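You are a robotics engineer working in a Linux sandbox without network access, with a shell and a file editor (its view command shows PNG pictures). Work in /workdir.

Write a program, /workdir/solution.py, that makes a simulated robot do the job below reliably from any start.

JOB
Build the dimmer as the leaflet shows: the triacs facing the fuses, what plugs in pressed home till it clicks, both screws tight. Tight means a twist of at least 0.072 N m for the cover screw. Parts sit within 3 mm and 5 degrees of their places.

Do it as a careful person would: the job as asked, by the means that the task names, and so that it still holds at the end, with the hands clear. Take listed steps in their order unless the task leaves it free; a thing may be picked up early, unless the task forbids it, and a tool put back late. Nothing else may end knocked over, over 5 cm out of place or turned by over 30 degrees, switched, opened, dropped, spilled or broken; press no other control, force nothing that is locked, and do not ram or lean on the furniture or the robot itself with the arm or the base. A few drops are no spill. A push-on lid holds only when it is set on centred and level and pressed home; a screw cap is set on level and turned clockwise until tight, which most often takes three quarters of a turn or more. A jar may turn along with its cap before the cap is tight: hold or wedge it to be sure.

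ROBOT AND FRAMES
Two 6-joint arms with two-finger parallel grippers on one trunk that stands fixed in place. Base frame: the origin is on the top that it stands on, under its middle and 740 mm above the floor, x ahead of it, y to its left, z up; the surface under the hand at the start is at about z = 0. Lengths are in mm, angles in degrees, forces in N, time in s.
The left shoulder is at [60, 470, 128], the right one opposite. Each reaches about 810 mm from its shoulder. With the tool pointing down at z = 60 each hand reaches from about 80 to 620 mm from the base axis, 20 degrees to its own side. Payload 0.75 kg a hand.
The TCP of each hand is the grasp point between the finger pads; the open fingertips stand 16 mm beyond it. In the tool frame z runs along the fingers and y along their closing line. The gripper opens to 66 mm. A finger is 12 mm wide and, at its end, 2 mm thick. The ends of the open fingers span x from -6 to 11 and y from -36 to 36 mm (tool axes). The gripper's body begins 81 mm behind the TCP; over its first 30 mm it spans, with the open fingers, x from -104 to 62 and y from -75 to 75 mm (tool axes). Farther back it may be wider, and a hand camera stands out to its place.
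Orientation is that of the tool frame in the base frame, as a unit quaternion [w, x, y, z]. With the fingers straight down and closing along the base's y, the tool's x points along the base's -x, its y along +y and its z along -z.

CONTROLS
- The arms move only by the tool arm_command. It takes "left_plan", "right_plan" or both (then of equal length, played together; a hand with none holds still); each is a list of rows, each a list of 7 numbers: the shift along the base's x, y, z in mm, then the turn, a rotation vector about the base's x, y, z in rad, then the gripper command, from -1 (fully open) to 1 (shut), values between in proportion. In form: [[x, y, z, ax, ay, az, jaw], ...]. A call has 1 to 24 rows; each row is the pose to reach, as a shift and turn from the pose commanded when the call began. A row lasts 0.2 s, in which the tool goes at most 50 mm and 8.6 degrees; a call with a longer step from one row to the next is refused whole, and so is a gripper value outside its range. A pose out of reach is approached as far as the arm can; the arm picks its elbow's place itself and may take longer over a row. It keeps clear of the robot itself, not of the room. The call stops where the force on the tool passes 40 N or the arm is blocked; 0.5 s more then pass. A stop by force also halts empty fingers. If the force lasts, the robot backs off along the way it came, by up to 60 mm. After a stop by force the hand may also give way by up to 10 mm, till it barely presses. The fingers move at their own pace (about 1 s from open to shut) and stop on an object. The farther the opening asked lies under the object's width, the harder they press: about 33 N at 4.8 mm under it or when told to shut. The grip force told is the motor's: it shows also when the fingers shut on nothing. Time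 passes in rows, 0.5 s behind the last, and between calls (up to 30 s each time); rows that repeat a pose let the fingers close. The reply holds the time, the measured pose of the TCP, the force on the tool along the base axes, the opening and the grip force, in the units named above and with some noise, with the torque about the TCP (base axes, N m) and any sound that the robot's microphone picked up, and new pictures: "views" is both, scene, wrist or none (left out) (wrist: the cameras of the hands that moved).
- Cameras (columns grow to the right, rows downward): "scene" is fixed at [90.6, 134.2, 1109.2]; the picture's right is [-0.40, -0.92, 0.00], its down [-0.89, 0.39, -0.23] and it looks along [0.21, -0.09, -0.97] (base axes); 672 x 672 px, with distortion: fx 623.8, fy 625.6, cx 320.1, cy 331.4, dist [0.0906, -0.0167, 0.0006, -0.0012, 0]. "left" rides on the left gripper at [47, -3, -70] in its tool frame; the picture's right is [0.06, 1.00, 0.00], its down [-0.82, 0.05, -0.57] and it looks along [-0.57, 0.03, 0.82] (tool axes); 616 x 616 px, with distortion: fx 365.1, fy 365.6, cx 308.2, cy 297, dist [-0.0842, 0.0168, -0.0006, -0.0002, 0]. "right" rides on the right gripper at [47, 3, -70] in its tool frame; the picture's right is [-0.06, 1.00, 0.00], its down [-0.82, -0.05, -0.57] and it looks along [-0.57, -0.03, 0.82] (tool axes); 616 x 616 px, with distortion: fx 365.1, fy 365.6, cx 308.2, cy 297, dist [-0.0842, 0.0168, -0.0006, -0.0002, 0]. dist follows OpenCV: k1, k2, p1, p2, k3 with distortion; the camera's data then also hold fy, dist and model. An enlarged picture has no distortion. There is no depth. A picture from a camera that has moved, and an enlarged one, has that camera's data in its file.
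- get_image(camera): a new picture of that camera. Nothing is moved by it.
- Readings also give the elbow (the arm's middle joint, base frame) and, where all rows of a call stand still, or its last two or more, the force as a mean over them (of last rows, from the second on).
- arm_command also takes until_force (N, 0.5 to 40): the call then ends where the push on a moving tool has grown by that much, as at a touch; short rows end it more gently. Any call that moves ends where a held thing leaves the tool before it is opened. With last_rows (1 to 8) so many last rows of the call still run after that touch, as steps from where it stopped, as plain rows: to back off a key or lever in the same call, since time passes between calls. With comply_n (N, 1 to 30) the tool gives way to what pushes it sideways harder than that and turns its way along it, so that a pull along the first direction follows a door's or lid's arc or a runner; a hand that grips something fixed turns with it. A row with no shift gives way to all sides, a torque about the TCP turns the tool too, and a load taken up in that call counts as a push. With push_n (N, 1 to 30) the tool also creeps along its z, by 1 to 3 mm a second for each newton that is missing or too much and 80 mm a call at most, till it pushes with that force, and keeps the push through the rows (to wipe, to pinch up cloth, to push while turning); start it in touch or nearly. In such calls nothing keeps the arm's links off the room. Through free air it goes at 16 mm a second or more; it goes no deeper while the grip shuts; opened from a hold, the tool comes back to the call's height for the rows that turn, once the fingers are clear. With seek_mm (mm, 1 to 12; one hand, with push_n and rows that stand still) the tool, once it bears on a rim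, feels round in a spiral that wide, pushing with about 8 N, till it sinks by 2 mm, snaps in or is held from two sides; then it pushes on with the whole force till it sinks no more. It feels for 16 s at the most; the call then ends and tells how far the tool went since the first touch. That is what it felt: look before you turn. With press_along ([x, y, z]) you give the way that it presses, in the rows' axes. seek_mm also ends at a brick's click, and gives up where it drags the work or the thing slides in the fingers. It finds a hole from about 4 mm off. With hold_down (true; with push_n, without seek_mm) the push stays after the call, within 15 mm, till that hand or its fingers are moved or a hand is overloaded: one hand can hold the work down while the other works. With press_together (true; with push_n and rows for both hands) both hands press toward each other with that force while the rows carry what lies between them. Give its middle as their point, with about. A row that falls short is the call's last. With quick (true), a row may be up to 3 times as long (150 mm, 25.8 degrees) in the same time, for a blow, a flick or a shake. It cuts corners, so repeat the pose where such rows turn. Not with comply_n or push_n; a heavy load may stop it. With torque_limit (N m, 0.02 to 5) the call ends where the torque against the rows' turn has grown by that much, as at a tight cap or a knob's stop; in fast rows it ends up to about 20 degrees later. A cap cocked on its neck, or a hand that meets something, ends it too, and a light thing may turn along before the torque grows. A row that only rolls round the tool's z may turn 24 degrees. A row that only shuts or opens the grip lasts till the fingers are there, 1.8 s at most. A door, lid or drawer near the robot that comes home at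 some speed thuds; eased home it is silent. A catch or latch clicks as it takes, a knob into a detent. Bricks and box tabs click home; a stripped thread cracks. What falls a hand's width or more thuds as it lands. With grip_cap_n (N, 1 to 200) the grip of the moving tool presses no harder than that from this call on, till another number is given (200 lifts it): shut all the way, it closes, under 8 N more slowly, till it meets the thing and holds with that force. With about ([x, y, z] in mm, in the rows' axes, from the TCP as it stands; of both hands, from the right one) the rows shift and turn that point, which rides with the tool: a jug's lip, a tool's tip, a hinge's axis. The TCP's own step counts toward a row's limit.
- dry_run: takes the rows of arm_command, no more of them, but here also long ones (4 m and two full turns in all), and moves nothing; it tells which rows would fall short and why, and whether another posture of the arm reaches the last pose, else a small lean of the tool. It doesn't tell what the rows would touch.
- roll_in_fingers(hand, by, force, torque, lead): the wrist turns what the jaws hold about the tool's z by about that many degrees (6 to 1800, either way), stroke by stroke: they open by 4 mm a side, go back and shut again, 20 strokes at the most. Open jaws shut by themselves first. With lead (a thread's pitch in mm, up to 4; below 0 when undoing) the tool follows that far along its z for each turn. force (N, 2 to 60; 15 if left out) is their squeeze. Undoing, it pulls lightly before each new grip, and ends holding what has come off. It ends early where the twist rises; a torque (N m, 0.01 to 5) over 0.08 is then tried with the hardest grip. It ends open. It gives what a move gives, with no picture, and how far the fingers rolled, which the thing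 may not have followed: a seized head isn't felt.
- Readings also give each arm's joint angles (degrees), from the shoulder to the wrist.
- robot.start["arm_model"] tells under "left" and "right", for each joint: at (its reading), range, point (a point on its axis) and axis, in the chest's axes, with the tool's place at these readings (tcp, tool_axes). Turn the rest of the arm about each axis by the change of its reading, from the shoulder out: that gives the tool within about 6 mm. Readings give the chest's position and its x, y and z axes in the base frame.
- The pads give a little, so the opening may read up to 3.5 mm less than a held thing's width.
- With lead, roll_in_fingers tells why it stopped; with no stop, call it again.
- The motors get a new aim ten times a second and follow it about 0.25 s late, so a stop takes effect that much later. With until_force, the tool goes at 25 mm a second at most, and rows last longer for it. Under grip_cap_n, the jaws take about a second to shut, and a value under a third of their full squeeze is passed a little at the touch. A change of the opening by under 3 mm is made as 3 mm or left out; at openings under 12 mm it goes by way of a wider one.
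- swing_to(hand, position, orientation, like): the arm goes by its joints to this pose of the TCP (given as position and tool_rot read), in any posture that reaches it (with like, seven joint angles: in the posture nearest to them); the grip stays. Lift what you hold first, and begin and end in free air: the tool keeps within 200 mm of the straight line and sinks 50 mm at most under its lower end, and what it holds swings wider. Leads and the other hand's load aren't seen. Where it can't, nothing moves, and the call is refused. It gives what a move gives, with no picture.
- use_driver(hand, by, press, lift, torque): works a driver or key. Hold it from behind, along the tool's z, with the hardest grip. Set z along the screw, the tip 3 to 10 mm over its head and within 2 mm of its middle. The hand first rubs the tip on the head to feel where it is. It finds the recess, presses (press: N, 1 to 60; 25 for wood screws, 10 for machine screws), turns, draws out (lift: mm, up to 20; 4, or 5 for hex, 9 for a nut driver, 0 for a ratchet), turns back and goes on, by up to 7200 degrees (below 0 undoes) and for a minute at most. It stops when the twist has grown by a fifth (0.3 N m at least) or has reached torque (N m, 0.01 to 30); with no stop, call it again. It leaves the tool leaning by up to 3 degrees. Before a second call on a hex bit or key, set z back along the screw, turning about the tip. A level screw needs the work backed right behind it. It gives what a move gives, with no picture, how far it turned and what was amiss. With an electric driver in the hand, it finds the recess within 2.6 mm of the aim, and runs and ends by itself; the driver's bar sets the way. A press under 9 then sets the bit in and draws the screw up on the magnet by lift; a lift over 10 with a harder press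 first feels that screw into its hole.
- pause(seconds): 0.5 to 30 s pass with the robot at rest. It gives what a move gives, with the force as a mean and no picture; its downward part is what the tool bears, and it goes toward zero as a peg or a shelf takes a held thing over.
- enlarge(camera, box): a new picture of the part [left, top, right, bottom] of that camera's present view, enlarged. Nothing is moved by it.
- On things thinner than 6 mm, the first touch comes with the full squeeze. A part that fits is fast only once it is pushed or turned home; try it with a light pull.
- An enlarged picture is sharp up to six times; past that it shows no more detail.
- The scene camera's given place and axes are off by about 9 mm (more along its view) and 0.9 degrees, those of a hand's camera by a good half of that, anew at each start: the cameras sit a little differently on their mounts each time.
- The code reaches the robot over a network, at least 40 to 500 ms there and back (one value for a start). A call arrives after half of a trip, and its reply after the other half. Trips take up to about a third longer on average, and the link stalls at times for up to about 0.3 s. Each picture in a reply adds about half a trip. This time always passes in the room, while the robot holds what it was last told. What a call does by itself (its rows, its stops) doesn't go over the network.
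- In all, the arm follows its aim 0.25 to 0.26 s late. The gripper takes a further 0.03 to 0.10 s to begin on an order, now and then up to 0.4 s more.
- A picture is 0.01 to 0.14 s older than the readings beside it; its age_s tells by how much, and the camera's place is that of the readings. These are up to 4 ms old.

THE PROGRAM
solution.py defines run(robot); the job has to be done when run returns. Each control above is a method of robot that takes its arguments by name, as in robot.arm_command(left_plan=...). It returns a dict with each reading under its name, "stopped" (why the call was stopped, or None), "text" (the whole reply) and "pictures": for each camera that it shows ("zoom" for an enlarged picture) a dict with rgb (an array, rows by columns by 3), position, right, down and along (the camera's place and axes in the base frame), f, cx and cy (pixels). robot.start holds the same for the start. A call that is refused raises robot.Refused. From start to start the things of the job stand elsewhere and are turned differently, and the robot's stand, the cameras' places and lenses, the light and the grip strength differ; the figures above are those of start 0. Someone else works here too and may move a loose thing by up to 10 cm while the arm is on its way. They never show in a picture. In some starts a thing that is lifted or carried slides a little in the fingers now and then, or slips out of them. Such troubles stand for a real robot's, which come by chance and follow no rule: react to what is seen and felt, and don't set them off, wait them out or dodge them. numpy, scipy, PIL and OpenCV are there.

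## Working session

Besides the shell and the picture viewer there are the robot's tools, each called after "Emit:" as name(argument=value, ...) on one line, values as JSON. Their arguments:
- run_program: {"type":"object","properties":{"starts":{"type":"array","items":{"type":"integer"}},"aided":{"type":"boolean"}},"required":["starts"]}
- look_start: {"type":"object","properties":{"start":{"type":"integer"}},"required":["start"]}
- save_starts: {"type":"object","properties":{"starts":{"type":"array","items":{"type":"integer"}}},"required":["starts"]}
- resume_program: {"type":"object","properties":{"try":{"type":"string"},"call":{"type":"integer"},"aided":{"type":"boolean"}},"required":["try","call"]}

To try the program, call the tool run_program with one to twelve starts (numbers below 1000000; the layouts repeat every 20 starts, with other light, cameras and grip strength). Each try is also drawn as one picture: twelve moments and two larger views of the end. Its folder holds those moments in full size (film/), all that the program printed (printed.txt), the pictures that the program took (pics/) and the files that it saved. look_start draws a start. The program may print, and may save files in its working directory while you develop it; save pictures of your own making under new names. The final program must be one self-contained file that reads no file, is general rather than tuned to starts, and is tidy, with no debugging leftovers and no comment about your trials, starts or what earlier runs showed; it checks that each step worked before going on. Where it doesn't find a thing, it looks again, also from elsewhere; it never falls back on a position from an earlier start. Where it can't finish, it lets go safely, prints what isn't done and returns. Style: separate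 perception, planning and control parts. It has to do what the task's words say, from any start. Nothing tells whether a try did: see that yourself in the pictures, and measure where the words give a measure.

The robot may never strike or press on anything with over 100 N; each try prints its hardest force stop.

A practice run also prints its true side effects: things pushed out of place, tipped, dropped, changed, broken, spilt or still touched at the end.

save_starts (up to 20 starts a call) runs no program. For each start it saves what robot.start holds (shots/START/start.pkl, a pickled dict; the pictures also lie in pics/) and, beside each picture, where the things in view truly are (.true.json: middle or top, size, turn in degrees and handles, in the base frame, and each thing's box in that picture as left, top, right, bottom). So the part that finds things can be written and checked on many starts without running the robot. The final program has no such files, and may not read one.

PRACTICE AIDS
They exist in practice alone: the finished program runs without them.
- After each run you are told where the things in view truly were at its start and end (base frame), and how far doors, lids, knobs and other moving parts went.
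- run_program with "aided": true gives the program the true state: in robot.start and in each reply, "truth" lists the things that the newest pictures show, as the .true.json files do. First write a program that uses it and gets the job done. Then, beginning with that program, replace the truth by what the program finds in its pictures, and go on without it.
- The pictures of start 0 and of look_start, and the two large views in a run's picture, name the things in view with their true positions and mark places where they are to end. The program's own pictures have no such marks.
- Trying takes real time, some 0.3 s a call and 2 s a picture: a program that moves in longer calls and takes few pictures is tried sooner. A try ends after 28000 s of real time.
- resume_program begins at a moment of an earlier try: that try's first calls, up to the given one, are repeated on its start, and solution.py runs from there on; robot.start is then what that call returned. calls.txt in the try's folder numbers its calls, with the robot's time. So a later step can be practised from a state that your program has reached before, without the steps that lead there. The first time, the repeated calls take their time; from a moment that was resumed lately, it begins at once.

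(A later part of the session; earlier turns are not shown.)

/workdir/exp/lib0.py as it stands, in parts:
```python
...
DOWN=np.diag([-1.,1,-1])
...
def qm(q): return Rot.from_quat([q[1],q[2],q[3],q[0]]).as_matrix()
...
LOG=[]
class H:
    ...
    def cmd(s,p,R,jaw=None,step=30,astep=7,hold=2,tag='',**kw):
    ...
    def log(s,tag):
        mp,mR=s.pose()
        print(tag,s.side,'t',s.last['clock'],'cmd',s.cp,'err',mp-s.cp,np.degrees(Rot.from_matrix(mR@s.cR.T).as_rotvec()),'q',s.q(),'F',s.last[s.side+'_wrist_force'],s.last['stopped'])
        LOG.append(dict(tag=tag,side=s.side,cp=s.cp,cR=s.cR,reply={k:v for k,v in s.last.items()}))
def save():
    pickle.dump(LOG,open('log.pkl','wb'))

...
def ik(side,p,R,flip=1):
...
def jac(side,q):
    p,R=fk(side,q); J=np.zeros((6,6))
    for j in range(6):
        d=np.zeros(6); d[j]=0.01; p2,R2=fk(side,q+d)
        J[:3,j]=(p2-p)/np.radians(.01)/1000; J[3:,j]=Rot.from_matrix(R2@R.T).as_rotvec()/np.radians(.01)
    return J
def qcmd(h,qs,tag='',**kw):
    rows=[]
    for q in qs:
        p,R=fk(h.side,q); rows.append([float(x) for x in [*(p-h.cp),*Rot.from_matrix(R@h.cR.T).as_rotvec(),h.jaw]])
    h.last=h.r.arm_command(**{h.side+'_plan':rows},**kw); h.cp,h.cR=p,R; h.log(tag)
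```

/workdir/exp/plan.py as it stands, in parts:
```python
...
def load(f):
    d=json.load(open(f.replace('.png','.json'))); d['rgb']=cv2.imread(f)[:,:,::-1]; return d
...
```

View /tmp/m1.png

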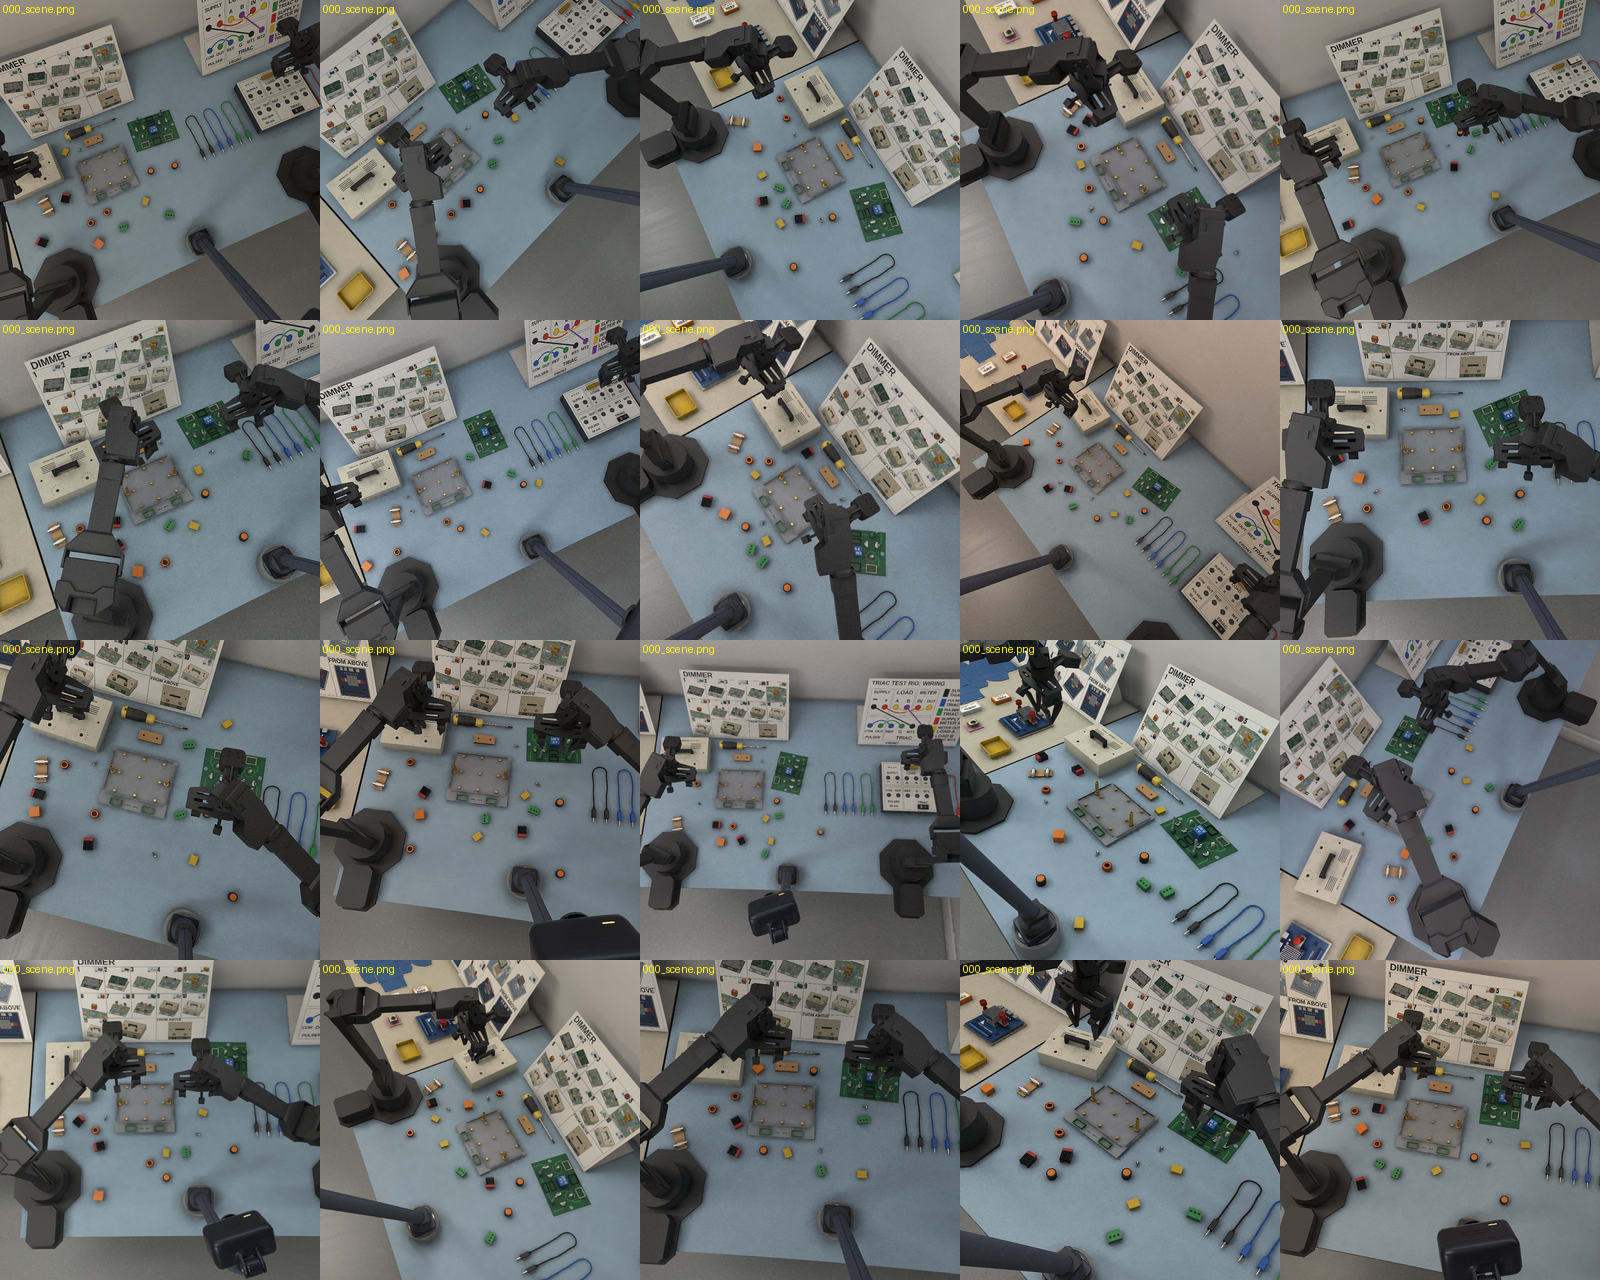

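```bash
cd /workdir && cat > exp/e7.py <<'E'
def run(robot):
    import os
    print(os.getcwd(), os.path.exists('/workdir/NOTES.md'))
    L=H(robot,'left'); L.log=lambda tag:LOG.append(dict(tag=tag,side='left',cp=L.cp,cR=L.cR,reply=L.last))
    rng=np.random.default_rng(1)
    b=np.array([0.22,0.72,0.42,0.38,0.15,0.3])
    for P in ([360,200,120],[200,300,120],[330,0,120]):
        L.cmd(P,DOWN,jaw=1)
        q=ik('left',P,DOWN); q0=q.copy()
        for k in range(16):
            q=q0+rng.uniform(-2.2,2.2,6)*b
            qcmd(L,[q]*2,tag='step')
            if k%4==3:
                L.last=robot.pause(seconds=1.0); L.log('pause')
    L.cmd([130,150,120],DOWN); L.cmd([130,150,30],DOWN)
    for z in list(range(20,-14,-3))+list(range(-10,30,4)):
        L.cmd([130,150,z],DOWN,tag='press',hold=3)
        if z==-10 and not any(l['tag']=='side' for l in LOG):
            for d in [(8,0),(16,0),(0,0),(-8,0),(-16,0),(0,0),(0,8),(0,16),(0,0),(0,-8),(0,-16),(0,0)]:
                L.cmd([130+d[0],150+d[1],z],DOWN,tag='side',hold=3)
    print(L.last['text'])
    save()
E
cat exp/lib0.py exp/e7.py > solution.py
```

```text
(no output)
```

Emit:
run_program(starts=[0,20,40])

```text
start 0: the program ran to its end; ended at 150 s after 99 calls; force stops 2, the hardest at 49 N; side effects: none; picture: runs/009_start0/film.png
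truly, at the start (base frame, mm): dimmer board middle [445.0, -14.0, 31.0], turned 86.0 degrees; ring choke middle [222.0, 264.0, 7.0], turned -60.0 degrees; ring choke middle [210.0, 330.0, 7.0], turned -109.0 degrees; dimmer cover middle [462.0, 466.0, 41.0], turned -88.0 degrees; cartridge fuse middle [310.0, 454.0, 11.0], turned -84.0 degrees; triac module middle [217.0, 506.0, 9.0], turned -43.0 degrees; yellow capacitor middle [203.0, 120.0, 6.0], turned 137.0 degrees; terminal block middle [150.0, 230.0, 7.0], turned 82.0 degrees; black knob middle [282.0, -33.0, 9.0], turned 52.0 degrees; cover screw middle [398.0, 347.0, 3.0], turned 127.0 degrees; cartridge fuse middle [354.0, 459.0, 11.0], turned -84.0 degrees; triac module middle [329.0, 383.0, 9.0], turned -122.0 degrees; yellow capacitor middle [495.0, 327.0, 6.0], turned -44.0 degrees; terminal block middle [126.0, 61.0, 7.0], turned -120.0 degrees; black knob middle [299.0, 58.0, 9.0], turned -83.0 degrees; cover screw middle [484.0, 275.0, 3.0], turned 21.0 degrees
truly, at the end (base frame, mm): dimmer board middle [445.0, -14.0, 31.0], turned 86.0 degrees; ring choke middle [222.0, 264.0, 7.0], turned -60.0 degrees; ring choke middle [210.0, 330.0, 7.0], turned -109.0 degrees; dimmer cover middle [462.0, 466.0, 41.0], turned -88.0 degrees; cartridge fuse middle [310.0, 454.0, 11.0], turned -84.0 degrees; triac module middle [217.0, 506.0, 9.0], turned -43.0 degrees; yellow capacitor middle [203.0, 120.0, 6.0], turned 137.0 degrees; black knob middle [282.0, -33.0, 9.0], turned 52.0 degrees; cover screw middle [398.0, 347.0, 3.0], turned 127.0 degrees; cartridge fuse middle [354.0, 459.0, 11.0], turned -84.0 degrees; triac module middle [329.0, 383.0, 9.0], turned -122.0 degrees; yellow capacitor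 middle [495.0, 327.0, 6.0], turned -44.0 degrees; terminal block middle [126.0, 61.0, 7.0], turned -120.0 degrees; black knob middle [299.0, 58.0, 9.0], turned -83.0 degrees; cover screw middle [484.0, 275.0, 3.0], turned 21.0 degrees; orange relay middle [132.0, 328.0, 10.0], turned -59.0 degrees
/workdir/runs/009_start0 True
clock: 149.4
left_position: [129.4, 162.3, 46.3]
left_tool_rot: [0.006, -0.004, 1.0, 0.012]
left_wrist_force: [0.3, -0.8, -3.7]
left_mean force: [-0.08, -0.72, -4.52]
left_moment: [-0.18, 0.01, 0.0]
left_opening: 0.0
left_grasp_force: 0.0
left_joint angles: [77.9, 3.6, 0.0, 122.8, -1.2, 54.9, 78.9]
left_elbow: [75.8, 394.0, 423.9]
right_position: [395.4, -469.5, 203.0]
right_tool_rot: [-0.006, -0.001, 1.0, 0.002]
right_wrist_force: [-0.5, 0.2, 0.1]
right_mean force: [0.25, 0.05, 0.19]
right_moment: [0.01, 0.01, 0.0]
right_opening: 66.0
right_grasp_force: 0.0
right_joint angles: [0.0, -3.9, 0.0, 99.4, 0.2, 85.2, -0.2]
right_elbow: [99.0, -469.9, 431.1]
left joints allow a turn about the tool's z of: [250.0, -90.0]
chest position: [-0.0, 0.0, 128.1]
chest axes: [[1.0, 0.0, 0.0], [0.0, 1.0, 0.0], [0.0, 0.0, 1.0]]
stops so far: 2, the hardest at 49 N

start 20: the program ran to its end; ended at 143 s after 99 calls; force stops 2, the hardest at 43 N; side effects: none; picture: runs/009_start20/film.png
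truly, at the start (base frame, mm): dimmer board middle [445.0, -14.0, 31.0], turned 86.0 degrees; ring choke middle [222.0, 264.0, 7.0], turned -60.0 degrees; ring choke middle [210.0, 330.0, 7.0], turned -109.0 degrees; dimmer cover middle [462.0, 466.0, 41.0], turned -88.0 degrees; cartridge fuse middle [310.0, 454.0, 11.0], turned -84.0 degrees; triac module middle [217.0, 506.0, 9.0], turned -43.0 degrees; yellow capacitor middle [203.0, 120.0, 6.0], turned 137.0 degrees; terminal block middle [150.0, 230.0, 7.0], turned 82.0 degrees; black knob middle [282.0, -33.0, 9.0], turned 52.0 degrees; cover screw middle [398.0, 347.0, 3.0], turned 127.0 degrees; cartridge fuse middle [354.0, 459.0, 11.0], turned -84.0 degrees; triac module middle [329.0, 383.0, 9.0], turned -122.0 degrees; yellow capacitor middle [495.0, 327.0, 6.0], turned -44.0 degrees; terminal block middle [126.0, 61.0, 7.0], turned -120.0 degrees; black knob middle [299.0, 58.0, 9.0], turned -83.0 degrees; cover screw middle [484.0, 275.0, 3.0], turned 21.0 degrees
truly, at the end (base frame, mm): dimmer board middle [445.0, -14.0, 31.0], turned 86.0 degrees; ring choke middle [222.0, 264.0, 7.0], turned -60.0 degrees; ring choke middle [210.0, 330.0, 7.0], turned -109.0 degrees; dimmer cover middle [462.0, 466.0, 41.0], turned -88.0 degrees; cartridge fuse middle [310.0, 454.0, 11.0], turned -84.0 degrees; triac module middle [217.0, 506.0, 9.0], turned -43.0 degrees; yellow capacitor middle [203.0, 120.0, 6.0], turned 137.0 degrees; black knob middle [282.0, -33.0, 9.0], turned 52.0 degrees; cover screw middle [398.0, 347.0, 3.0], turned 127.0 degrees; cartridge fuse middle [354.0, 459.0, 11.0], turned -84.0 degrees; triac module middle [329.0, 383.0, 9.0], turned -122.0 degrees; yellow capacitor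 middle [495.0, 327.0, 6.0], turned -44.0 degrees; terminal block middle [126.0, 61.0, 7.0], turned -120.0 degrees; black knob middle [299.0, 58.0, 9.0], turned -83.0 degrees; cover screw middle [484.0, 275.0, 3.0], turned 21.0 degrees; triac test rig middle [375.0, -500.0, 30.0], turned -90.0 degrees
/workdir/runs/009_start20 True
clock: 142.4
left_position: [120.4, 153.6, 45.5]
left_tool_rot: [0.0, -0.002, 1.0, 0.005]
left_wrist_force: [-0.5, 0.3, -4.2]
left_mean force: [0.2, -0.95, -4.64]
left_moment: [-0.18, 0.0, 0.02]
left_opening: 0.0
left_grasp_force: 0.0
left_joint angles: [79.2, 4.4, 0.0, 121.8, 0.0, 54.4, 79.4]
left_elbow: [74.9, 389.0, 423.0]
right_position: [396.0, -468.7, 202.7]
right_tool_rot: [-0.009, -0.002, 1.0, 0.002]
right_wrist_force: [0.0, 0.0, 0.2]
right_mean force: [0.01, 0.05, 0.07]
right_moment: [0.03, -0.01, 0.01]
right_opening: 66.0
right_grasp_force: 0.0
right_joint angles: [0.0, -3.5, 0.0, 99.0, 0.2, 85.6, -0.2]
right_elbow: [101.1, -469.9, 430.9]
left joints allow a turn about the tool's z of: [250.0, -90.0]
chest position: [-0.1, -0.0, 128.1]
chest axes: [[1.0, 0.0, 0.0], [0.0, 1.0, 0.0], [0.0, 0.0, 1.0]]
stops so far: 2, the hardest at 43 N

start 40: the program ran to its end; ended at 130 s after 99 calls; force stops 2, the hardest at 49 N; side effects: none; picture: runs/009_start40/film.png
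truly, at the start (base frame, mm): dimmer board middle [445.0, -14.0, 31.0], turned 86.0 degrees; ring choke middle [222.0, 264.0, 7.0], turned -60.0 degrees; ring choke middle [210.0, 330.0, 7.0], turned -109.0 degrees; dimmer cover middle [462.0, 466.0, 41.0], turned -88.0 degrees; cartridge fuse middle [310.0, 454.0, 11.0], turned -84.0 degrees; triac module middle [217.0, 506.0, 9.0], turned -43.0 degrees; yellow capacitor middle [203.0, 120.0, 6.0], turned 137.0 degrees; terminal block middle [150.0, 230.0, 7.0], turned 82.0 degrees; black knob middle [282.0, -33.0, 9.0], turned 52.0 degrees; cover screw middle [398.0, 347.0, 3.0], turned 127.0 degrees; cartridge fuse middle [354.0, 459.0, 11.0], turned -84.0 degrees; triac module middle [329.0, 383.0, 9.0], turned -122.0 degrees; yellow capacitor middle [495.0, 327.0, 6.0], turned -44.0 degrees; terminal block middle [126.0, 61.0, 7.0], turned -120.0 degrees; black knob middle [299.0, 58.0, 9.0], turned -83.0 degrees; cover screw middle [484.0, 275.0, 3.0], turned 21.0 degrees
truly, at the end (base frame, mm): dimmer board middle [445.0, -14.0, 31.0], turned 86.0 degrees; ring choke middle [222.0, 264.0, 7.0], turned -60.0 degrees; ring choke middle [210.0, 330.0, 7.0], turned -109.0 degrees; dimmer cover middle [462.0, 466.0, 41.0], turned -88.0 degrees; cartridge fuse middle [310.0, 454.0, 11.0], turned -84.0 degrees; triac module middle [217.0, 506.0, 9.0], turned -43.0 degrees; yellow capacitor middle [203.0, 120.0, 6.0], turned 137.0 degrees; black knob middle [282.0, -33.0, 9.0], turned 52.0 degrees; cover screw middle [398.0, 347.0, 3.0], turned 127.0 degrees; cartridge fuse middle [354.0, 459.0, 11.0], turned -84.0 degrees; triac module middle [329.0, 383.0, 9.0], turned -122.0 degrees; yellow capacitor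 middle [495.0, 327.0, 6.0], turned -44.0 degrees; terminal block middle [126.0, 61.0, 7.0], turned -120.0 degrees; black knob middle [299.0, 58.0, 9.0], turned -83.0 degrees; cover screw middle [484.0, 275.0, 3.0], turned 21.0 degrees; orange relay middle [132.0, 328.0, 10.0], turned -59.0 degrees
/workdir/runs/009_start40 True
clock: 130.4
left_position: [127.5, 155.4, 45.6]
left_tool_rot: [0.004, -0.002, 1.0, 0.007]
left_wrist_force: [-0.6, -1.2, -5.1]
left_mean force: [-0.26, -1.01, -4.5]
left_moment: [-0.14, -0.04, 0.03]
left_opening: 0.0
left_grasp_force: 0.2
left_joint angles: [78.3, 4.3, 0.0, 121.9, -0.8, 54.5, 78.9]
left_elbow: [76.9, 390.0, 423.0]
right_position: [395.5, -469.2, 203.0]
right_tool_rot: [-0.007, -0.003, 1.0, 0.0]
right_wrist_force: [-0.5, -0.1, -0.9]
right_mean force: [-0.35, 0.35, 0.05]
right_moment: [-0.01, 0.02, -0.01]
right_opening: 65.9
right_grasp_force: 0.0
right_joint angles: [0.2, -3.8, 0.0, 99.2, 0.0, 85.4, -0.1]
right_elbow: [100.1, -470.0, 431.0]
left joints allow a turn about the tool's z of: [250.0, -90.0]
chest position: [0.0, -0.0, 127.9]
chest axes: [[1.0, 0.0, 0.0], [0.0, 1.0, 0.0], [0.0, 0.0, 1.0]]
stops so far: 2, the hardest at 49 N
```

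```bash
cd /workdir && cat > /tmp/t.py <<'E'
from lib0 import *
for s in (0,):
    G=pickle.load(open(f'runs/009_start{s}/log.pkl','rb'))
    pq=None
    for i,l in enumerate(G):
        r=l['reply']; q=ik('left',r['left_position'],qm(r['left_tool_rot'])); c=ik('left',l['cp'],l['cR'])
        w=np.r_[r.get('left_mean force',r['left_wrist_force']),r['left_moment']]; tau=jac('left',q).T@w
        if i<22 or i>62:print(l['tag'][:5].ljust(5),'c-q',c-q,'dq',(q-pq) if pq is not None else '', *( ('tau',tau) if i<22 else (l['cp'][2],np.array(r['left_position']),w[:3],str(r['stopped'])[:30])))
        pq=q
E
./py /tmp/t.py
```

```text
      c-q [-0.21  0.02 -0.63  0.28  0.22 -0.07] dq  tau [-0.05  0.37  1.94  0.05  1.3   0.01]
step  c-q [-0.27  0.23 -0.7   0.88  0.23 -0.77] dq [ 0.07  1.22 -0.59  0.15 -0.14  0.6 ] tau [-0.13  0.16  1.94 -0.14  1.32 -0.05]
step  c-q [-0.11 -0.94 -0.28  0.35  0.51 -0.4 ] dq [ 0.15 -0.55  0.33 -1.02  0.02 -0.22] tau [ 0.06  0.05 -2.67  0.05 -2.04  0.  ]
step  c-q [-0.37  0.26 -0.74  0.56  0.09 -0.3 ] dq [-0.23  0.01  0.01  0.51  0.01 -0.27] tau [-0.04 -0.05  0.63 -0.11  0.63 -0.01]
step  c-q [-0.29 -1.34  0.19  0.27 -0.01 -0.02] dq [-0.2  -0.07 -0.1  -0.01  0.33  0.48] tau [ 0.4   0.68 -1.38  0.18 -1.5   0.  ]
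pause c-q [-0.26 -1.28  0.14  0.27 -0.02  0.  ] dq [-0.02 -0.06  0.05 -0.    0.01 -0.02] tau [ 0.03  0.45 -1.51 -0.01 -1.42 -0.01]
step  c-q [-0.16  0.2  -0.31  0.43 -0.19 -0.24] dq [ 0.63 -0.01  0.06 -0.16 -0.05  0.22] tau [-0.13  0.18  1.11  0.02  0.73  0.01]
step  c-q [-0.44 -1.13 -0.13  0.73 -0.04 -0.33] dq [-0.15 -0.6  -0.02  0.53  0.16  0.02] tau [ 0.2   1.03 -0.3   0.06 -0.87  0.01]
step  c-q [-0.35  0.21 -0.46  0.3   0.09 -0.44] dq [-0.56 -0.03  0.03 -0.76 -0.11  0.02] tau [-0.02  0.02  0.66  0.04  0.32  0.02]
step  c-q [-0.04 -0.61  0.02  0.55  0.01 -0.42] dq [ 0.23 -0.03  0.22  0.5  -0.   -0.15] tau [-0.07  0.3  -1.8  -0.14 -1.34 -0.03]
pause c-q [-0.06 -0.59 -0.02  0.55  0.02 -0.44] dq [ 0.02 -0.03  0.04  0.   -0.01  0.02] tau [-0.    0.01 -1.71 -0.11 -1.14 -0.04]
step  c-q [-0.4   0.55 -0.34  0.7  -0.03 -0.42] dq [-0.09  0.63  0.03  0.32 -0.17  0.05] tau [ 0.44 -0.81 -0.16  0.11  0.43 -0.04]
step  c-q [-0.36 -0.95 -0.09  0.62  0.3  -0.79] dq [ 0.   -0.83  0.06  0.2   0.13 -0.06] tau [ 0.23  0.27 -1.64  0.04 -1.41 -0.02]
step  c-q [-0.25 -1.09 -0.49  0.38  0.19 -0.67] dq [-0.03 -0.1   0.01 -0.    0.08 -0.38] tau [ 0.19  1.29  0.01  0.18 -0.77  0.01]
step  c-q [-0.25  0.6  -0.46  0.61  0.47 -0.4 ] dq [-0.06  0.31  0.27  0.18 -0.73  0.  ] tau [-0.48 -1.01 -0.85 -0.26  0.04  0.04]
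pause c-q [-0.25  0.6  -0.55  0.61  0.55 -0.4 ] dq [-0.   -0.    0.08  0.   -0.08 -0.  ] tau [ 0.1  -1.03 -0.78 -0.05  0.1  -0.03]
step  c-q [-0.13 -0.07 -0.91  0.42  0.58 -0.11] dq [ 0.54 -0.01 -0.04 -1.38  0.31  0.28] tau [-0.15 -0.07 -0.25  0.01 -0.15  0.02]
step  c-q [-0.26  0.47 -0.76  0.68  0.24 -0.85] dq [ 0.07  0.92 -0.02  0.11  0.4  -0.19] tau [-0.21 -0.35  1.11 -0.03  0.79  0.05]
step  c-q [-0.25 -1.05 -0.42  0.41 -0.08 -0.42] dq [-0.01 -1.09 -0.03  0.13  0.07 -0.29] tau [-0.05  1.   -0.49 -0.15 -0.8  -0.03]
step  c-q [-0.35 -0.7  -0.46  0.36 -0.15 -0.19] dq [-0.03  0.02 -0.75 -0.22 -0.01 -0.09] tau [-0.05  1.2   1.19  0.11  0.1   0.05]
pause c-q [-0.33 -0.61 -0.49  0.35 -0.05 -0.29] dq [-0.01 -0.09  0.03  0.01 -0.1   0.1 ] tau [-0.12  1.1   0.97  0.05  0.04  0.  ]
      c-q [-0.09 -0.06  0.64  0.69 -0.64 -0.33] dq [  8.11 -33.38  36.49   0.49  -2.83   8.69] tau [-0.02 -0.09 -1.43 -0.1  -1.08 -0.04]
      c-q [-0.35 -0.46  0.41  0.64 -1.11 -0.7 ] dq [ 17.44 -43.03  65.12  -0.37 -21.17  17.67] 120.0 [129.7 151.7 119.4] [ 1.42 -6.49  0.29] None
      c-q [-0.33  0.64  0.01  0.72 -0.53 -0.89] dq [ -0.02   7.8    9.02  -0.08 -18.09   0.2 ] 30.0 [129.9 150.7  33.7] [ 0.29 -0.76  2.52] None
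press c-q [-0.36  0.67 -0.11  0.77 -0.56 -0.97] dq [ 0.02  1.26  0.77 -0.05 -1.92  0.08] 20.0 [129.7 151.4  23.4] [ 0.16 -0.32  2.85] None
press c-q [-0.38  0.7  -0.08  0.74 -0.51 -0.98] dq [ 0.02  0.37  0.15  0.02 -0.63  0.01] 17.0 [129.6 150.9  20.7] [-0.02 -0.52  3.18] None
press c-q [-0.35  0.72 -0.01  0.75 -0.6  -0.96] dq [-0.03  0.38  0.11 -0.01 -0.49 -0.02] 14.0 [129.8 150.7  18.1] [-0.05 -0.74  3.26] None
press c-q [-0.34  0.76  0.09  0.75 -0.73 -0.96] dq [-0.01  0.37  0.07 -0.01 -0.44  0.  ] 11.0 [129.9 150.4  15.7] [-0.13 -0.44  7.65] None
press c-q [-0.4   1.33  0.03  0.85 -1.   -1.08] dq [ 0.05 -0.15  0.22 -0.09 -0.32  0.12] 8.0 [129.8 150.5  15.7] [-0.44  1.89 18.23] None
press c-q [-0.38  1.8   0.11  0.82 -1.43 -1.05] dq [-0.01 -0.06  0.09  0.03 -0.14 -0.03] 5.0 [129.8 150.5  15.7] [-1.45  5.93 27.36] None
press c-q [-0.37  2.29  0.17  0.79 -1.87 -1.01] dq [-0.01 -0.06  0.09  0.03 -0.14 -0.03] 2.0 [129.8 150.5  15.7] [-2.06 11.44 37.4 ] None
press c-q [-0.41  2.82  0.27  1.06 -2.93 -1.46] dq [ 0.04 -0.11  0.05 -0.27  0.48  0.45] -1.0 [129.9 152.4  16.1] [0.  2.6 0.9] stopped in row 2 (left hand): 
press c-q [-0.37  3.27  0.37  1.   -3.25 -1.27] dq [-0.04 -0.01  0.04  0.06 -0.26 -0.19] -4.0 [130.1 151.8  16. ] [-1.36  5.95  8.06] None
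press c-q [-0.39  3.69  0.52  1.   -3.83 -1.29] dq [ 0.02  0.01 -0.02 -0.    0.01  0.02] -7.0 [130.  151.7  16. ] [-1.69  9.67 19.58] None
press c-q [-0.39  4.11  0.66  1.   -4.39 -1.41] dq [ 0.    0.03 -0.02 -0.   -0.01  0.12] -10.0 [130.  151.6  15.9] [-2.54 13.38 30.52] None
side  c-q [-1.57  4.42  0.17  0.66 -4.14 -2.13] dq [-0.18 -0.06  0.09  0.34 -0.1  -0.63] -10.0 [130.1 151.8  15.9] [-7.39 14.94 27.94] None
side  c-q [-2.65  4.68 -0.27  0.2  -4.03 -1.86] dq [-0.27  0.02  0.    0.46  0.05 -1.62] -10.0 [130.4 152.1  15.8] [-12.45  20.36  30.11] None
side  c-q [-0.37  4.11  0.67  1.   -4.39 -1.05] dq [ 0.43  0.05 -0.09 -0.8   0.04  1.89] -10.0 [130.1 151.6  15.9] [-2.56 11.65 30.85] None
side  c-q [ 0.72  4.14  0.67  1.5  -3.89 -0.88] dq [ 0.28 -0.26  0.36 -0.51 -0.63  1.2 ] -10.0 [129.8 151.3  16. ] [ 2.73  8.61 26.74] None
side  c-q [ 1.88  4.06  0.77  1.93 -3.64 -0.23] dq [ 0.22 -0.12  0.22 -0.42 -0.37  0.74] -10.0 [129.6 151.2  15.9] [ 7.18  7.54 25.06] None
side  c-q [-0.54  4.54 -0.01  1.27 -3.31 -2.2 ] dq [-0.34 -0.06  0.1   0.66 -0.08 -0.79] -10.0 [129.8 151.6  15.8] [-2.75 13.83 23.91] None
side  c-q [-0.84  3.93  1.09  1.21 -2.98 -2.14] dq [-0.   -0.48  0.63  0.05 -0.97 -0.37] -10.0 [129.6 151.7  16.1] [-0.77 -0.24 21.97] None
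side  c-q [-1.14  3.54  1.75  1.07 -2.21 -1.55] dq [-0.03 -0.7   1.05  0.14 -1.38 -0.91] -10.0 [129.1 152.8  16.1] [  1.08 -12.4   10.12] None
side  c-q [-0.42  4.71 -0.19  1.09 -3.3  -0.94] dq [-0.09  1.01 -1.49 -0.02  2.34  0.02] -10.0 [129.8 152.6  16. ] [-2.91 15.04 25.9 ] None
side  c-q [-0.15  4.98 -0.77  1.18 -4.5  -1.28] dq [ 0.02  0.82 -1.18 -0.08  1.87  0.63] -10.0 [130.  152.5  15.9] [-4.5  24.49 30.17] stopped in row 4 (left hand): 
side  c-q [-0.15  5.35 -1.13  1.28 -4.39 -1.45] dq [ 0.27  0.72 -1.41 -0.11  0.56  0.45] -10.0 [130.1 145.9  17.3] [-0.78  5.16  0.33] None
side  c-q [-0.56  4.76 -0.28  1.28 -4.53 -1.76] dq [-0.16 -1.59  2.67  0.01 -1.2  -0.26] -10.0 [128.6 157.2  15.9] [ 1.08 -7.74  0.84] None
press c-q [-0.55  5.25 -0.22  1.25 -4.97 -1.73] dq [-0.01 -0.04  0.06  0.03 -0.13 -0.03] -13.0 [128.6 157.1  15.9] [-1.13 -3.54  8.89] None
press c-q [-0.54  4.81 -0.36  1.25 -4.39 -1.73] dq [-0.   -0.01  0.02 -0.   -0.01 -0.  ] -10.0 [128.6 157.2  15.9] [-0.26 -2.9   3.93] None
press c-q [-0.37  4.27 -0.55  1.24 -4.24 -1.55] dq [-0.17 -0.04  0.01  0.01  0.61 -0.18] -6.0 [129.1 159.5  16.1] [ 0.42 -3.78 -2.81] None
press c-q [-0.34  4.   -0.73  1.23 -4.37 -1.61] dq [-0.04 -0.31 -0.    0.01  0.9   0.06] -2.0 [128.8 162.   17.9] [ 0.36 -1.73 -4.45] None
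press c-q [-0.32  4.15 -0.85  1.22 -4.4  -1.57] dq [-0.02 -0.72 -0.07  0.01  0.79 -0.04] 2.0 [128.7 162.9  22.2] [ 0.27 -0.4  -4.81] None
press c-q [-0.32  3.94 -0.7   1.23 -4.45 -1.57] dq [ 0.   -0.36 -0.35 -0.02  0.82  0.  ] 6.0 [128.8 162.7  25.6] [ 0.   -0.7  -4.87] None
press c-q [-0.33  3.98 -0.7   1.22 -4.5  -1.56] dq [ 0.01 -0.6  -0.22  0.01  0.81 -0.02] 10.0 [128.7 163.   29.8] [ 0.24 -0.67 -4.65] None
press c-q [-0.3   3.83 -0.55  1.21 -4.49 -1.39] dq [-0.03 -0.39 -0.38  0.01  0.77 -0.17] 14.0 [129.  162.5  33.5] [-0.06 -0.78 -4.73] None
press c-q [-0.24  3.91 -0.44  1.19 -4.68 -1.31] dq [-0.06 -0.62 -0.35  0.01  0.97 -0.08] 18.0 [129.3 162.6  38.4] [-0.05 -0.86 -4.56] None
press c-q [-0.2   3.86 -0.44  1.18 -4.63 -1.25] dq [-0.04 -0.48 -0.25  0.01  0.73 -0.06] 22.0 [129.5 162.8  42.1] [-0.22 -0.66 -4.46] None
press c-q [-0.23  3.77 -0.26  1.17 -4.72 -1.38] dq [ 0.04 -0.43 -0.43  0.02  0.86  0.13] 26.0 [129.4 162.3  46.3] [-0.08 -0.72 -4.52] None
```

```bash
cd /workdir && cat > /tmp/t.py <<'E'
from lib0 import *
for s in (0,20,40):
    G=pickle.load(open(f'runs/009_start{s}/log.pkl','rb'))
    X=[];Y=[];prev=None; E=[]
    for i,l in enumerate(G):
        r=l['reply']; q=ik('left',r['left_position'],qm(r['left_tool_rot'])); c=ik('left',l['cp'],l['cR'])
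        F=np.array(r.get('left_mean force',r['left_wrist_force'])); w=np.r_[F,np.cross([0,0,-.016],F)]; tau=jac('left',q).T@w
        if l['tag']=='step': E.append(np.r_[c-q,q-pq])
        pq=q
        if l['tag'] in('press','side') and F[2]>8 and not r['stopped']:
            if prev is not None: X.append(np.radians(c-q)-prev[0]); Y.append(prev[1]-tau)
            prev=(np.radians(c-q),tau)
        else: prev=None
    X=np.array(X);Y=np.array(Y); K=(X*Y).sum(0)/(X*X).sum(0); print(s,len(X),'K',K,'res',(Y-K*X).std(0),Y.std(0))
    E=np.array(E)
    for j in range(6):
        up=E[E[:,6+j]>.15,j]; dn=E[E[:,6+j]<-.15,j]; print('  j',j,'centre %.2f band %.2f sd %.2f %.2f'%((up.mean()+dn.mean())/2,(up.mean()-dn.mean())/2,up.std(),dn.std()))
E
./py /tmp/t.py; grep -h stopped runs/009_start0/calls.txt | head; python3 -c "
import pickle
G=pickle.load(open('/workdir/runs/009_start0/log.pkl','rb'))
print([l['reply']['stopped'] for l in G if l['reply']['stopped']])"; head -3 runs/009_start0/calls.txt
```

```text
0 13 K [ 65.27  84.84 252.47  95.38 164.76   0.08] res [0.11 1.72 0.4  0.13 1.7  0.  ] [1.3  1.79 3.35 0.64 2.25 0.  ]
  j 0 centre -0.33 band 0.06 sd 0.17 0.14
  j 1 centre 0.06 band 0.52 sd 0.49 0.72
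  j 2 centre -0.33 band 0.26 sd 0.31 0.45
  j 3 centre 0.58 band 0.11 sd 0.13 0.10
  j 4 centre 0.07 band -0.06 sd 0.34 0.31
  j 5 centre -0.44 band 0.01 sd 0.36 0.22
20 4 K [ -47.69  313.87 -121.3     7.37  113.78   -0.1 ] res [0.13 0.28 0.46 0.07 0.19 0.  ] [0.13 0.28 0.63 0.07 0.3  0.  ]
  j 0 centre -0.31 band 0.04 sd 0.23 0.17
  j 1 centre 0.04 band 0.63 sd 0.27 0.63
  j 2 centre -0.87 band 0.27 sd 0.62 0.39
  j 3 centre 0.37 band 0.09 sd 0.13 0.16
  j 4 centre 0.37 band 0.02 sd 0.18 0.45
  j 5 centre -0.45 band 0.12 sd 0.32 0.28
40 3 K [ 93.32 419.17 450.18 -70.12 100.11   0.48] res [0.02 0.26 0.57 0.01 0.07 0.  ] [0.02 0.29 0.25 0.01 0.05 0.  ]
  j 0 centre -0.30 band 0.13 sd 0.21 0.19
  j 1 centre -0.00 band 0.55 sd 0.45 0.67
  j 2 centre -0.63 band 0.21 sd 0.49 0.38
  j 3 centre 0.28 band 0.12 sd 0.19 0.13
  j 4 centre 0.11 band -0.00 sd 0.37 0.47
  j 5 centre -0.32 band 0.09 sd 0.28 0.25
['stopped in row 2 (left hand): the force on the tool passed its limit at 49 N (the readings are from after the stop); the commanded pose is now the measured one', 'stopped in row 4 (left hand): the force on the tool passed its limit at 40 N (the readings are from after the stop); the commanded pose is now the measured one']
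1 2.9 s arm_command
2 4.1 s arm_command
3 5.3 s arm_command
```

```bash
cd /workdir && cat > exp/e8.py <<'E'
def run(robot):
    L=H(robot,'left'); L.log=lambda tag:LOG.append(dict(tag=tag,side='left',cp=L.cp,cR=L.cR,reply=L.last))
    rng=np.random.default_rng(1)
    b=np.array([0.22,0.72,0.42,0.38,0.15,0.3])
    P=np.array([360,200,120.])
    L.cmd(P,DOWN,jaw=1)
    for name,amp in [('A',[3,3,2,1,.4,0]),('B',[1.5,3,3,2.4,1.6,.9,.4,.1,0]),('C',[2,4,4,3.4,2.7,2,1.4,.9,.5,.2,.05,0])]:
        for k in range(9):
            p=P+rng.uniform(-3,3,3); q0=ik('left',p,DOWN); s=np.sign(ik('left',p-[0,0,5],DOWN)-q0+1e-3)
            a=rng.choice([-1,1],6)*1.8
            qcmd(L,[q0+a,q0+a],tag='away')
            qcmd(L,[q0-a*s*b for a in amp],tag=name)
            L.cmd(p-[0,0,12],DOWN,step=2.5,hold=0,tag=name+'d')
    save()
E
cat exp/lib0.py exp/e8.py > solution.py
cat > /tmp/t.py <<'E'
from lib0 import *
import glob
for f in sorted(glob.glob('runs/010_*/log.pkl')):
    G=pickle.load(open(f,'rb')); print(f)
    for t in ('A','Ad','B','Bd','C','Cd'):
        E=[]
        for l in G:
            r=l['reply']
            if l['tag']==t: E.append(np.r_[r['left_position']-l['cp'],ik('left',l['cp'],l['cR'])-ik('left',r['left_position'],qm(r['left_tool_rot']))])
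        print(' ',t.ljust(2),np.mean(E,0),np.std(E,0))
E
```

```text
(no output)
```

Emit:
run_program(starts=[20,40])

```text
start 20: the program crashed; ended at 38 s after 24 calls; force stops 0; side effects: none; picture: runs/010_start20/film.png
truly, at the start (base frame, mm): dimmer board middle [445.0, -14.0, 31.0], turned 86.0 degrees; ring choke middle [222.0, 264.0, 7.0], turned -60.0 degrees; ring choke middle [210.0, 330.0, 7.0], turned -109.0 degrees; dimmer cover middle [462.0, 466.0, 41.0], turned -88.0 degrees; cartridge fuse middle [310.0, 454.0, 11.0], turned -84.0 degrees; triac module middle [217.0, 506.0, 9.0], turned -43.0 degrees; yellow capacitor middle [203.0, 120.0, 6.0], turned 137.0 degrees; terminal block middle [150.0, 230.0, 7.0], turned 82.0 degrees; black knob middle [282.0, -33.0, 9.0], turned 52.0 degrees; cover screw middle [398.0, 347.0, 3.0], turned 127.0 degrees; cartridge fuse middle [354.0, 459.0, 11.0], turned -84.0 degrees; triac module middle [329.0, 383.0, 9.0], turned -122.0 degrees; yellow capacitor middle [495.0, 327.0, 6.0], turned -44.0 degrees; terminal block middle [126.0, 61.0, 7.0], turned -120.0 degrees; black knob middle [299.0, 58.0, 9.0], turned -83.0 degrees; cover screw middle [484.0, 275.0, 3.0], turned 21.0 degrees
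truly, at the end (base frame, mm): dimmer board middle [445.0, -14.0, 31.0], turned 86.0 degrees; ring choke middle [222.0, 264.0, 7.0], turned -60.0 degrees; ring choke middle [210.0, 330.0, 7.0], turned -109.0 degrees; dimmer cover middle [462.0, 466.0, 41.0], turned -88.0 degrees; cartridge fuse middle [310.0, 454.0, 11.0], turned -84.0 degrees; triac module middle [217.0, 506.0, 9.0], turned -43.0 degrees; yellow capacitor middle [203.0, 120.0, 6.0], turned 137.0 degrees; terminal block middle [150.0, 230.0, 7.0], turned 82.0 degrees; black knob middle [282.0, -33.0, 9.0], turned 52.0 degrees; cover screw middle [398.0, 347.0, 3.0], turned 127.0 degrees; cartridge fuse middle [354.0, 459.0, 11.0], turned -84.0 degrees; triac module middle [329.0, 383.0, 9.0], turned -122.0 degrees; yellow capacitor middle [495.0, 327.0, 6.0], turned -44.0 degrees; terminal block middle [126.0, 61.0, 7.0], turned -120.0 degrees; black knob middle [299.0, 58.0, 9.0], turned -83.0 degrees; cover screw middle [484.0, 275.0, 3.0], turned 21.0 degrees
Traceback (most recent call last):
  File "solution.py", line 95, in run
    qcmd(L,[q0-a*s*b for a in amp],tag=name)
    ~~~~^^^^^^^^^^^^^^^^^^^^^^^^^^^^^^^^^^^^
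  File "solution.py", line 83, in qcmd
    h.last=h.r.arm_command(**{h.side+'_plan':rows},**kw); h.cp,h.cR=p,R; h.log(tag)
           ~~~~~~~~~~~~~~~^^^^^^^^^^^^^^^^^^^^^^^^^^^^^^
Refused: row 1 steps farther than a row can; nothing moved

start 40: the program crashed; ended at 36 s after 24 calls; force stops 0; side effects: none; picture: runs/010_start40/film.png
truly, at the start (base frame, mm): dimmer board middle [445.0, -14.0, 31.0], turned 86.0 degrees; ring choke middle [222.0, 264.0, 7.0], turned -60.0 degrees; ring choke middle [210.0, 330.0, 7.0], turned -109.0 degrees; dimmer cover middle [462.0, 466.0, 41.0], turned -88.0 degrees; cartridge fuse middle [310.0, 454.0, 11.0], turned -84.0 degrees; triac module middle [217.0, 506.0, 9.0], turned -43.0 degrees; yellow capacitor middle [203.0, 120.0, 6.0], turned 137.0 degrees; terminal block middle [150.0, 230.0, 7.0], turned 82.0 degrees; black knob middle [282.0, -33.0, 9.0], turned 52.0 degrees; cover screw middle [398.0, 347.0, 3.0], turned 127.0 degrees; cartridge fuse middle [354.0, 459.0, 11.0], turned -84.0 degrees; triac module middle [329.0, 383.0, 9.0], turned -122.0 degrees; yellow capacitor middle [495.0, 327.0, 6.0], turned -44.0 degrees; terminal block middle [126.0, 61.0, 7.0], turned -120.0 degrees; black knob middle [299.0, 58.0, 9.0], turned -83.0 degrees; cover screw middle [484.0, 275.0, 3.0], turned 21.0 degrees
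truly, at the end (base frame, mm): dimmer board middle [445.0, -14.0, 31.0], turned 86.0 degrees; ring choke middle [222.0, 264.0, 7.0], turned -60.0 degrees; ring choke middle [210.0, 330.0, 7.0], turned -109.0 degrees; dimmer cover middle [462.0, 466.0, 41.0], turned -88.0 degrees; cartridge fuse middle [310.0, 454.0, 11.0], turned -84.0 degrees; triac module middle [217.0, 506.0, 9.0], turned -43.0 degrees; yellow capacitor middle [203.0, 120.0, 6.0], turned 137.0 degrees; terminal block middle [150.0, 230.0, 7.0], turned 82.0 degrees; black knob middle [282.0, -33.0, 9.0], turned 52.0 degrees; cover screw middle [398.0, 347.0, 3.0], turned 127.0 degrees; cartridge fuse middle [354.0, 459.0, 11.0], turned -84.0 degrees; triac module middle [329.0, 383.0, 9.0], turned -122.0 degrees; yellow capacitor middle [495.0, 327.0, 6.0], turned -44.0 degrees; terminal block middle [126.0, 61.0, 7.0], turned -120.0 degrees; black knob middle [299.0, 58.0, 9.0], turned -83.0 degrees; cover screw middle [484.0, 275.0, 3.0], turned 21.0 degrees
Traceback (most recent call last):
  File "solution.py", line 95, in run
    qcmd(L,[q0-a*s*b for a in amp],tag=name)
    ~~~~^^^^^^^^^^^^^^^^^^^^^^^^^^^^^^^^^^^^
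  File "solution.py", line 83, in qcmd
    h.last=h.r.arm_command(**{h.side+'_plan':rows},**kw); h.cp,h.cR=p,R; h.log(tag)
           ~~~~~~~~~~~~~~~^^^^^^^^^^^^^^^^^^^^^^^^^^^^^^
Refused: row 1 steps farther than a row can; nothing moved
```

```bash
cd /workdir && ./py /tmp/t.py
```

```text
(no output)
```

```bash
cd /workdir && sed -i "s/qcmd(L,\[q0+a,q0+a\],tag='away')/qcmd(L,[q0,q0+a,q0+a],tag='away')/; s/qcmd(L,\[q0-a\*s\*b for a in amp\],tag=name)/qcmd(L,[q0]+[q0-a*s*b for a in amp],tag=name)/" exp/e8.py && cat exp/lib0.py exp/e8.py > solution.py && sed -i 's/010_/011_/' /tmp/t.py
```

```text
(no output)
```

Emit:
run_program(starts=[20])

```text
start 20: the program ran to its end; ended at 162 s after 82 calls; force stops 0; side effects: none; picture: runs/011_start20/film.png
truly, at the start (base frame, mm): dimmer board middle [445.0, -14.0, 31.0], turned 86.0 degrees; ring choke middle [222.0, 264.0, 7.0], turned -60.0 degrees; ring choke middle [210.0, 330.0, 7.0], turned -109.0 degrees; dimmer cover middle [462.0, 466.0, 41.0], turned -88.0 degrees; cartridge fuse middle [310.0, 454.0, 11.0], turned -84.0 degrees; triac module middle [217.0, 506.0, 9.0], turned -43.0 degrees; yellow capacitor middle [203.0, 120.0, 6.0], turned 137.0 degrees; terminal block middle [150.0, 230.0, 7.0], turned 82.0 degrees; black knob middle [282.0, -33.0, 9.0], turned 52.0 degrees; cover screw middle [398.0, 347.0, 3.0], turned 127.0 degrees; cartridge fuse middle [354.0, 459.0, 11.0], turned -84.0 degrees; triac module middle [329.0, 383.0, 9.0], turned -122.0 degrees; yellow capacitor middle [495.0, 327.0, 6.0], turned -44.0 degrees; terminal block middle [126.0, 61.0, 7.0], turned -120.0 degrees; black knob middle [299.0, 58.0, 9.0], turned -83.0 degrees; cover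 screw middle [484.0, 275.0, 3.0], turned 21.0 degrees
truly, at the end (base frame, mm): dimmer board middle [445.0, -14.0, 31.0], turned 86.0 degrees; ring choke middle [222.0, 264.0, 7.0], turned -60.0 degrees; ring choke middle [210.0, 330.0, 7.0], turned -109.0 degrees; dimmer cover middle [462.0, 466.0, 41.0], turned -88.0 degrees; cartridge fuse middle [310.0, 454.0, 11.0], turned -84.0 degrees; triac module middle [217.0, 506.0, 9.0], turned -43.0 degrees; yellow capacitor middle [203.0, 120.0, 6.0], turned 137.0 degrees; terminal block middle [150.0, 230.0, 7.0], turned 82.0 degrees; black knob middle [282.0, -33.0, 9.0], turned 52.0 degrees; cover screw middle [398.0, 347.0, 3.0], turned 127.0 degrees; cartridge fuse middle [354.0, 459.0, 11.0], turned -84.0 degrees; triac module middle [329.0, 383.0, 9.0], turned -122.0 degrees; yellow capacitor middle [495.0, 327.0, 6.0], turned -44.0 degrees; terminal block middle [126.0, 61.0, 7.0], turned -120.0 degrees; black knob middle [299.0, 58.0, 9.0], turned -83.0 degrees; cover screw middle [484.0, 275.0, 3.0], turned 21.0 degrees
```

```bash
cd /workdir && ./py /tmp/t.py
```

```text
runs/011_start20/log.pkl
  A  [-0.24  2.16  1.64  0.01  0.55 -0.44  0.41  0.16 -0.11] [0.48 0.27 0.59 0.06 0.05 0.11 0.11 0.15 0.19]
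  Ad [-0.68  2.03  2.21 -0.04  0.62 -0.43  0.4   0.06 -0.13] [0.3  0.24 0.3  0.04 0.1  0.13 0.08 0.14 0.18]
  B  [-0.18  2.54  1.48  0.05  0.63 -0.59  0.42  0.31  0.02] [0.45 0.4  0.64 0.08 0.12 0.14 0.13 0.1  0.15]
  Bd [-0.53  2.29  2.07  0.    0.68 -0.56  0.4   0.22  0.02] [0.23 0.26 0.49 0.06 0.11 0.16 0.12 0.22 0.12]
  C  [-0.74  1.98  1.01 -0.04  0.59 -0.63  0.37  0.36 -0.09] [0.3  0.46 0.43 0.03 0.08 0.08 0.04 0.05 0.17]
  Cd [-0.67  1.9   2.2  -0.03  0.63 -0.45  0.37  0.11 -0.09] [0.29 0.23 0.38 0.03 0.06 0.08 0.04 0.16 0.14]
```

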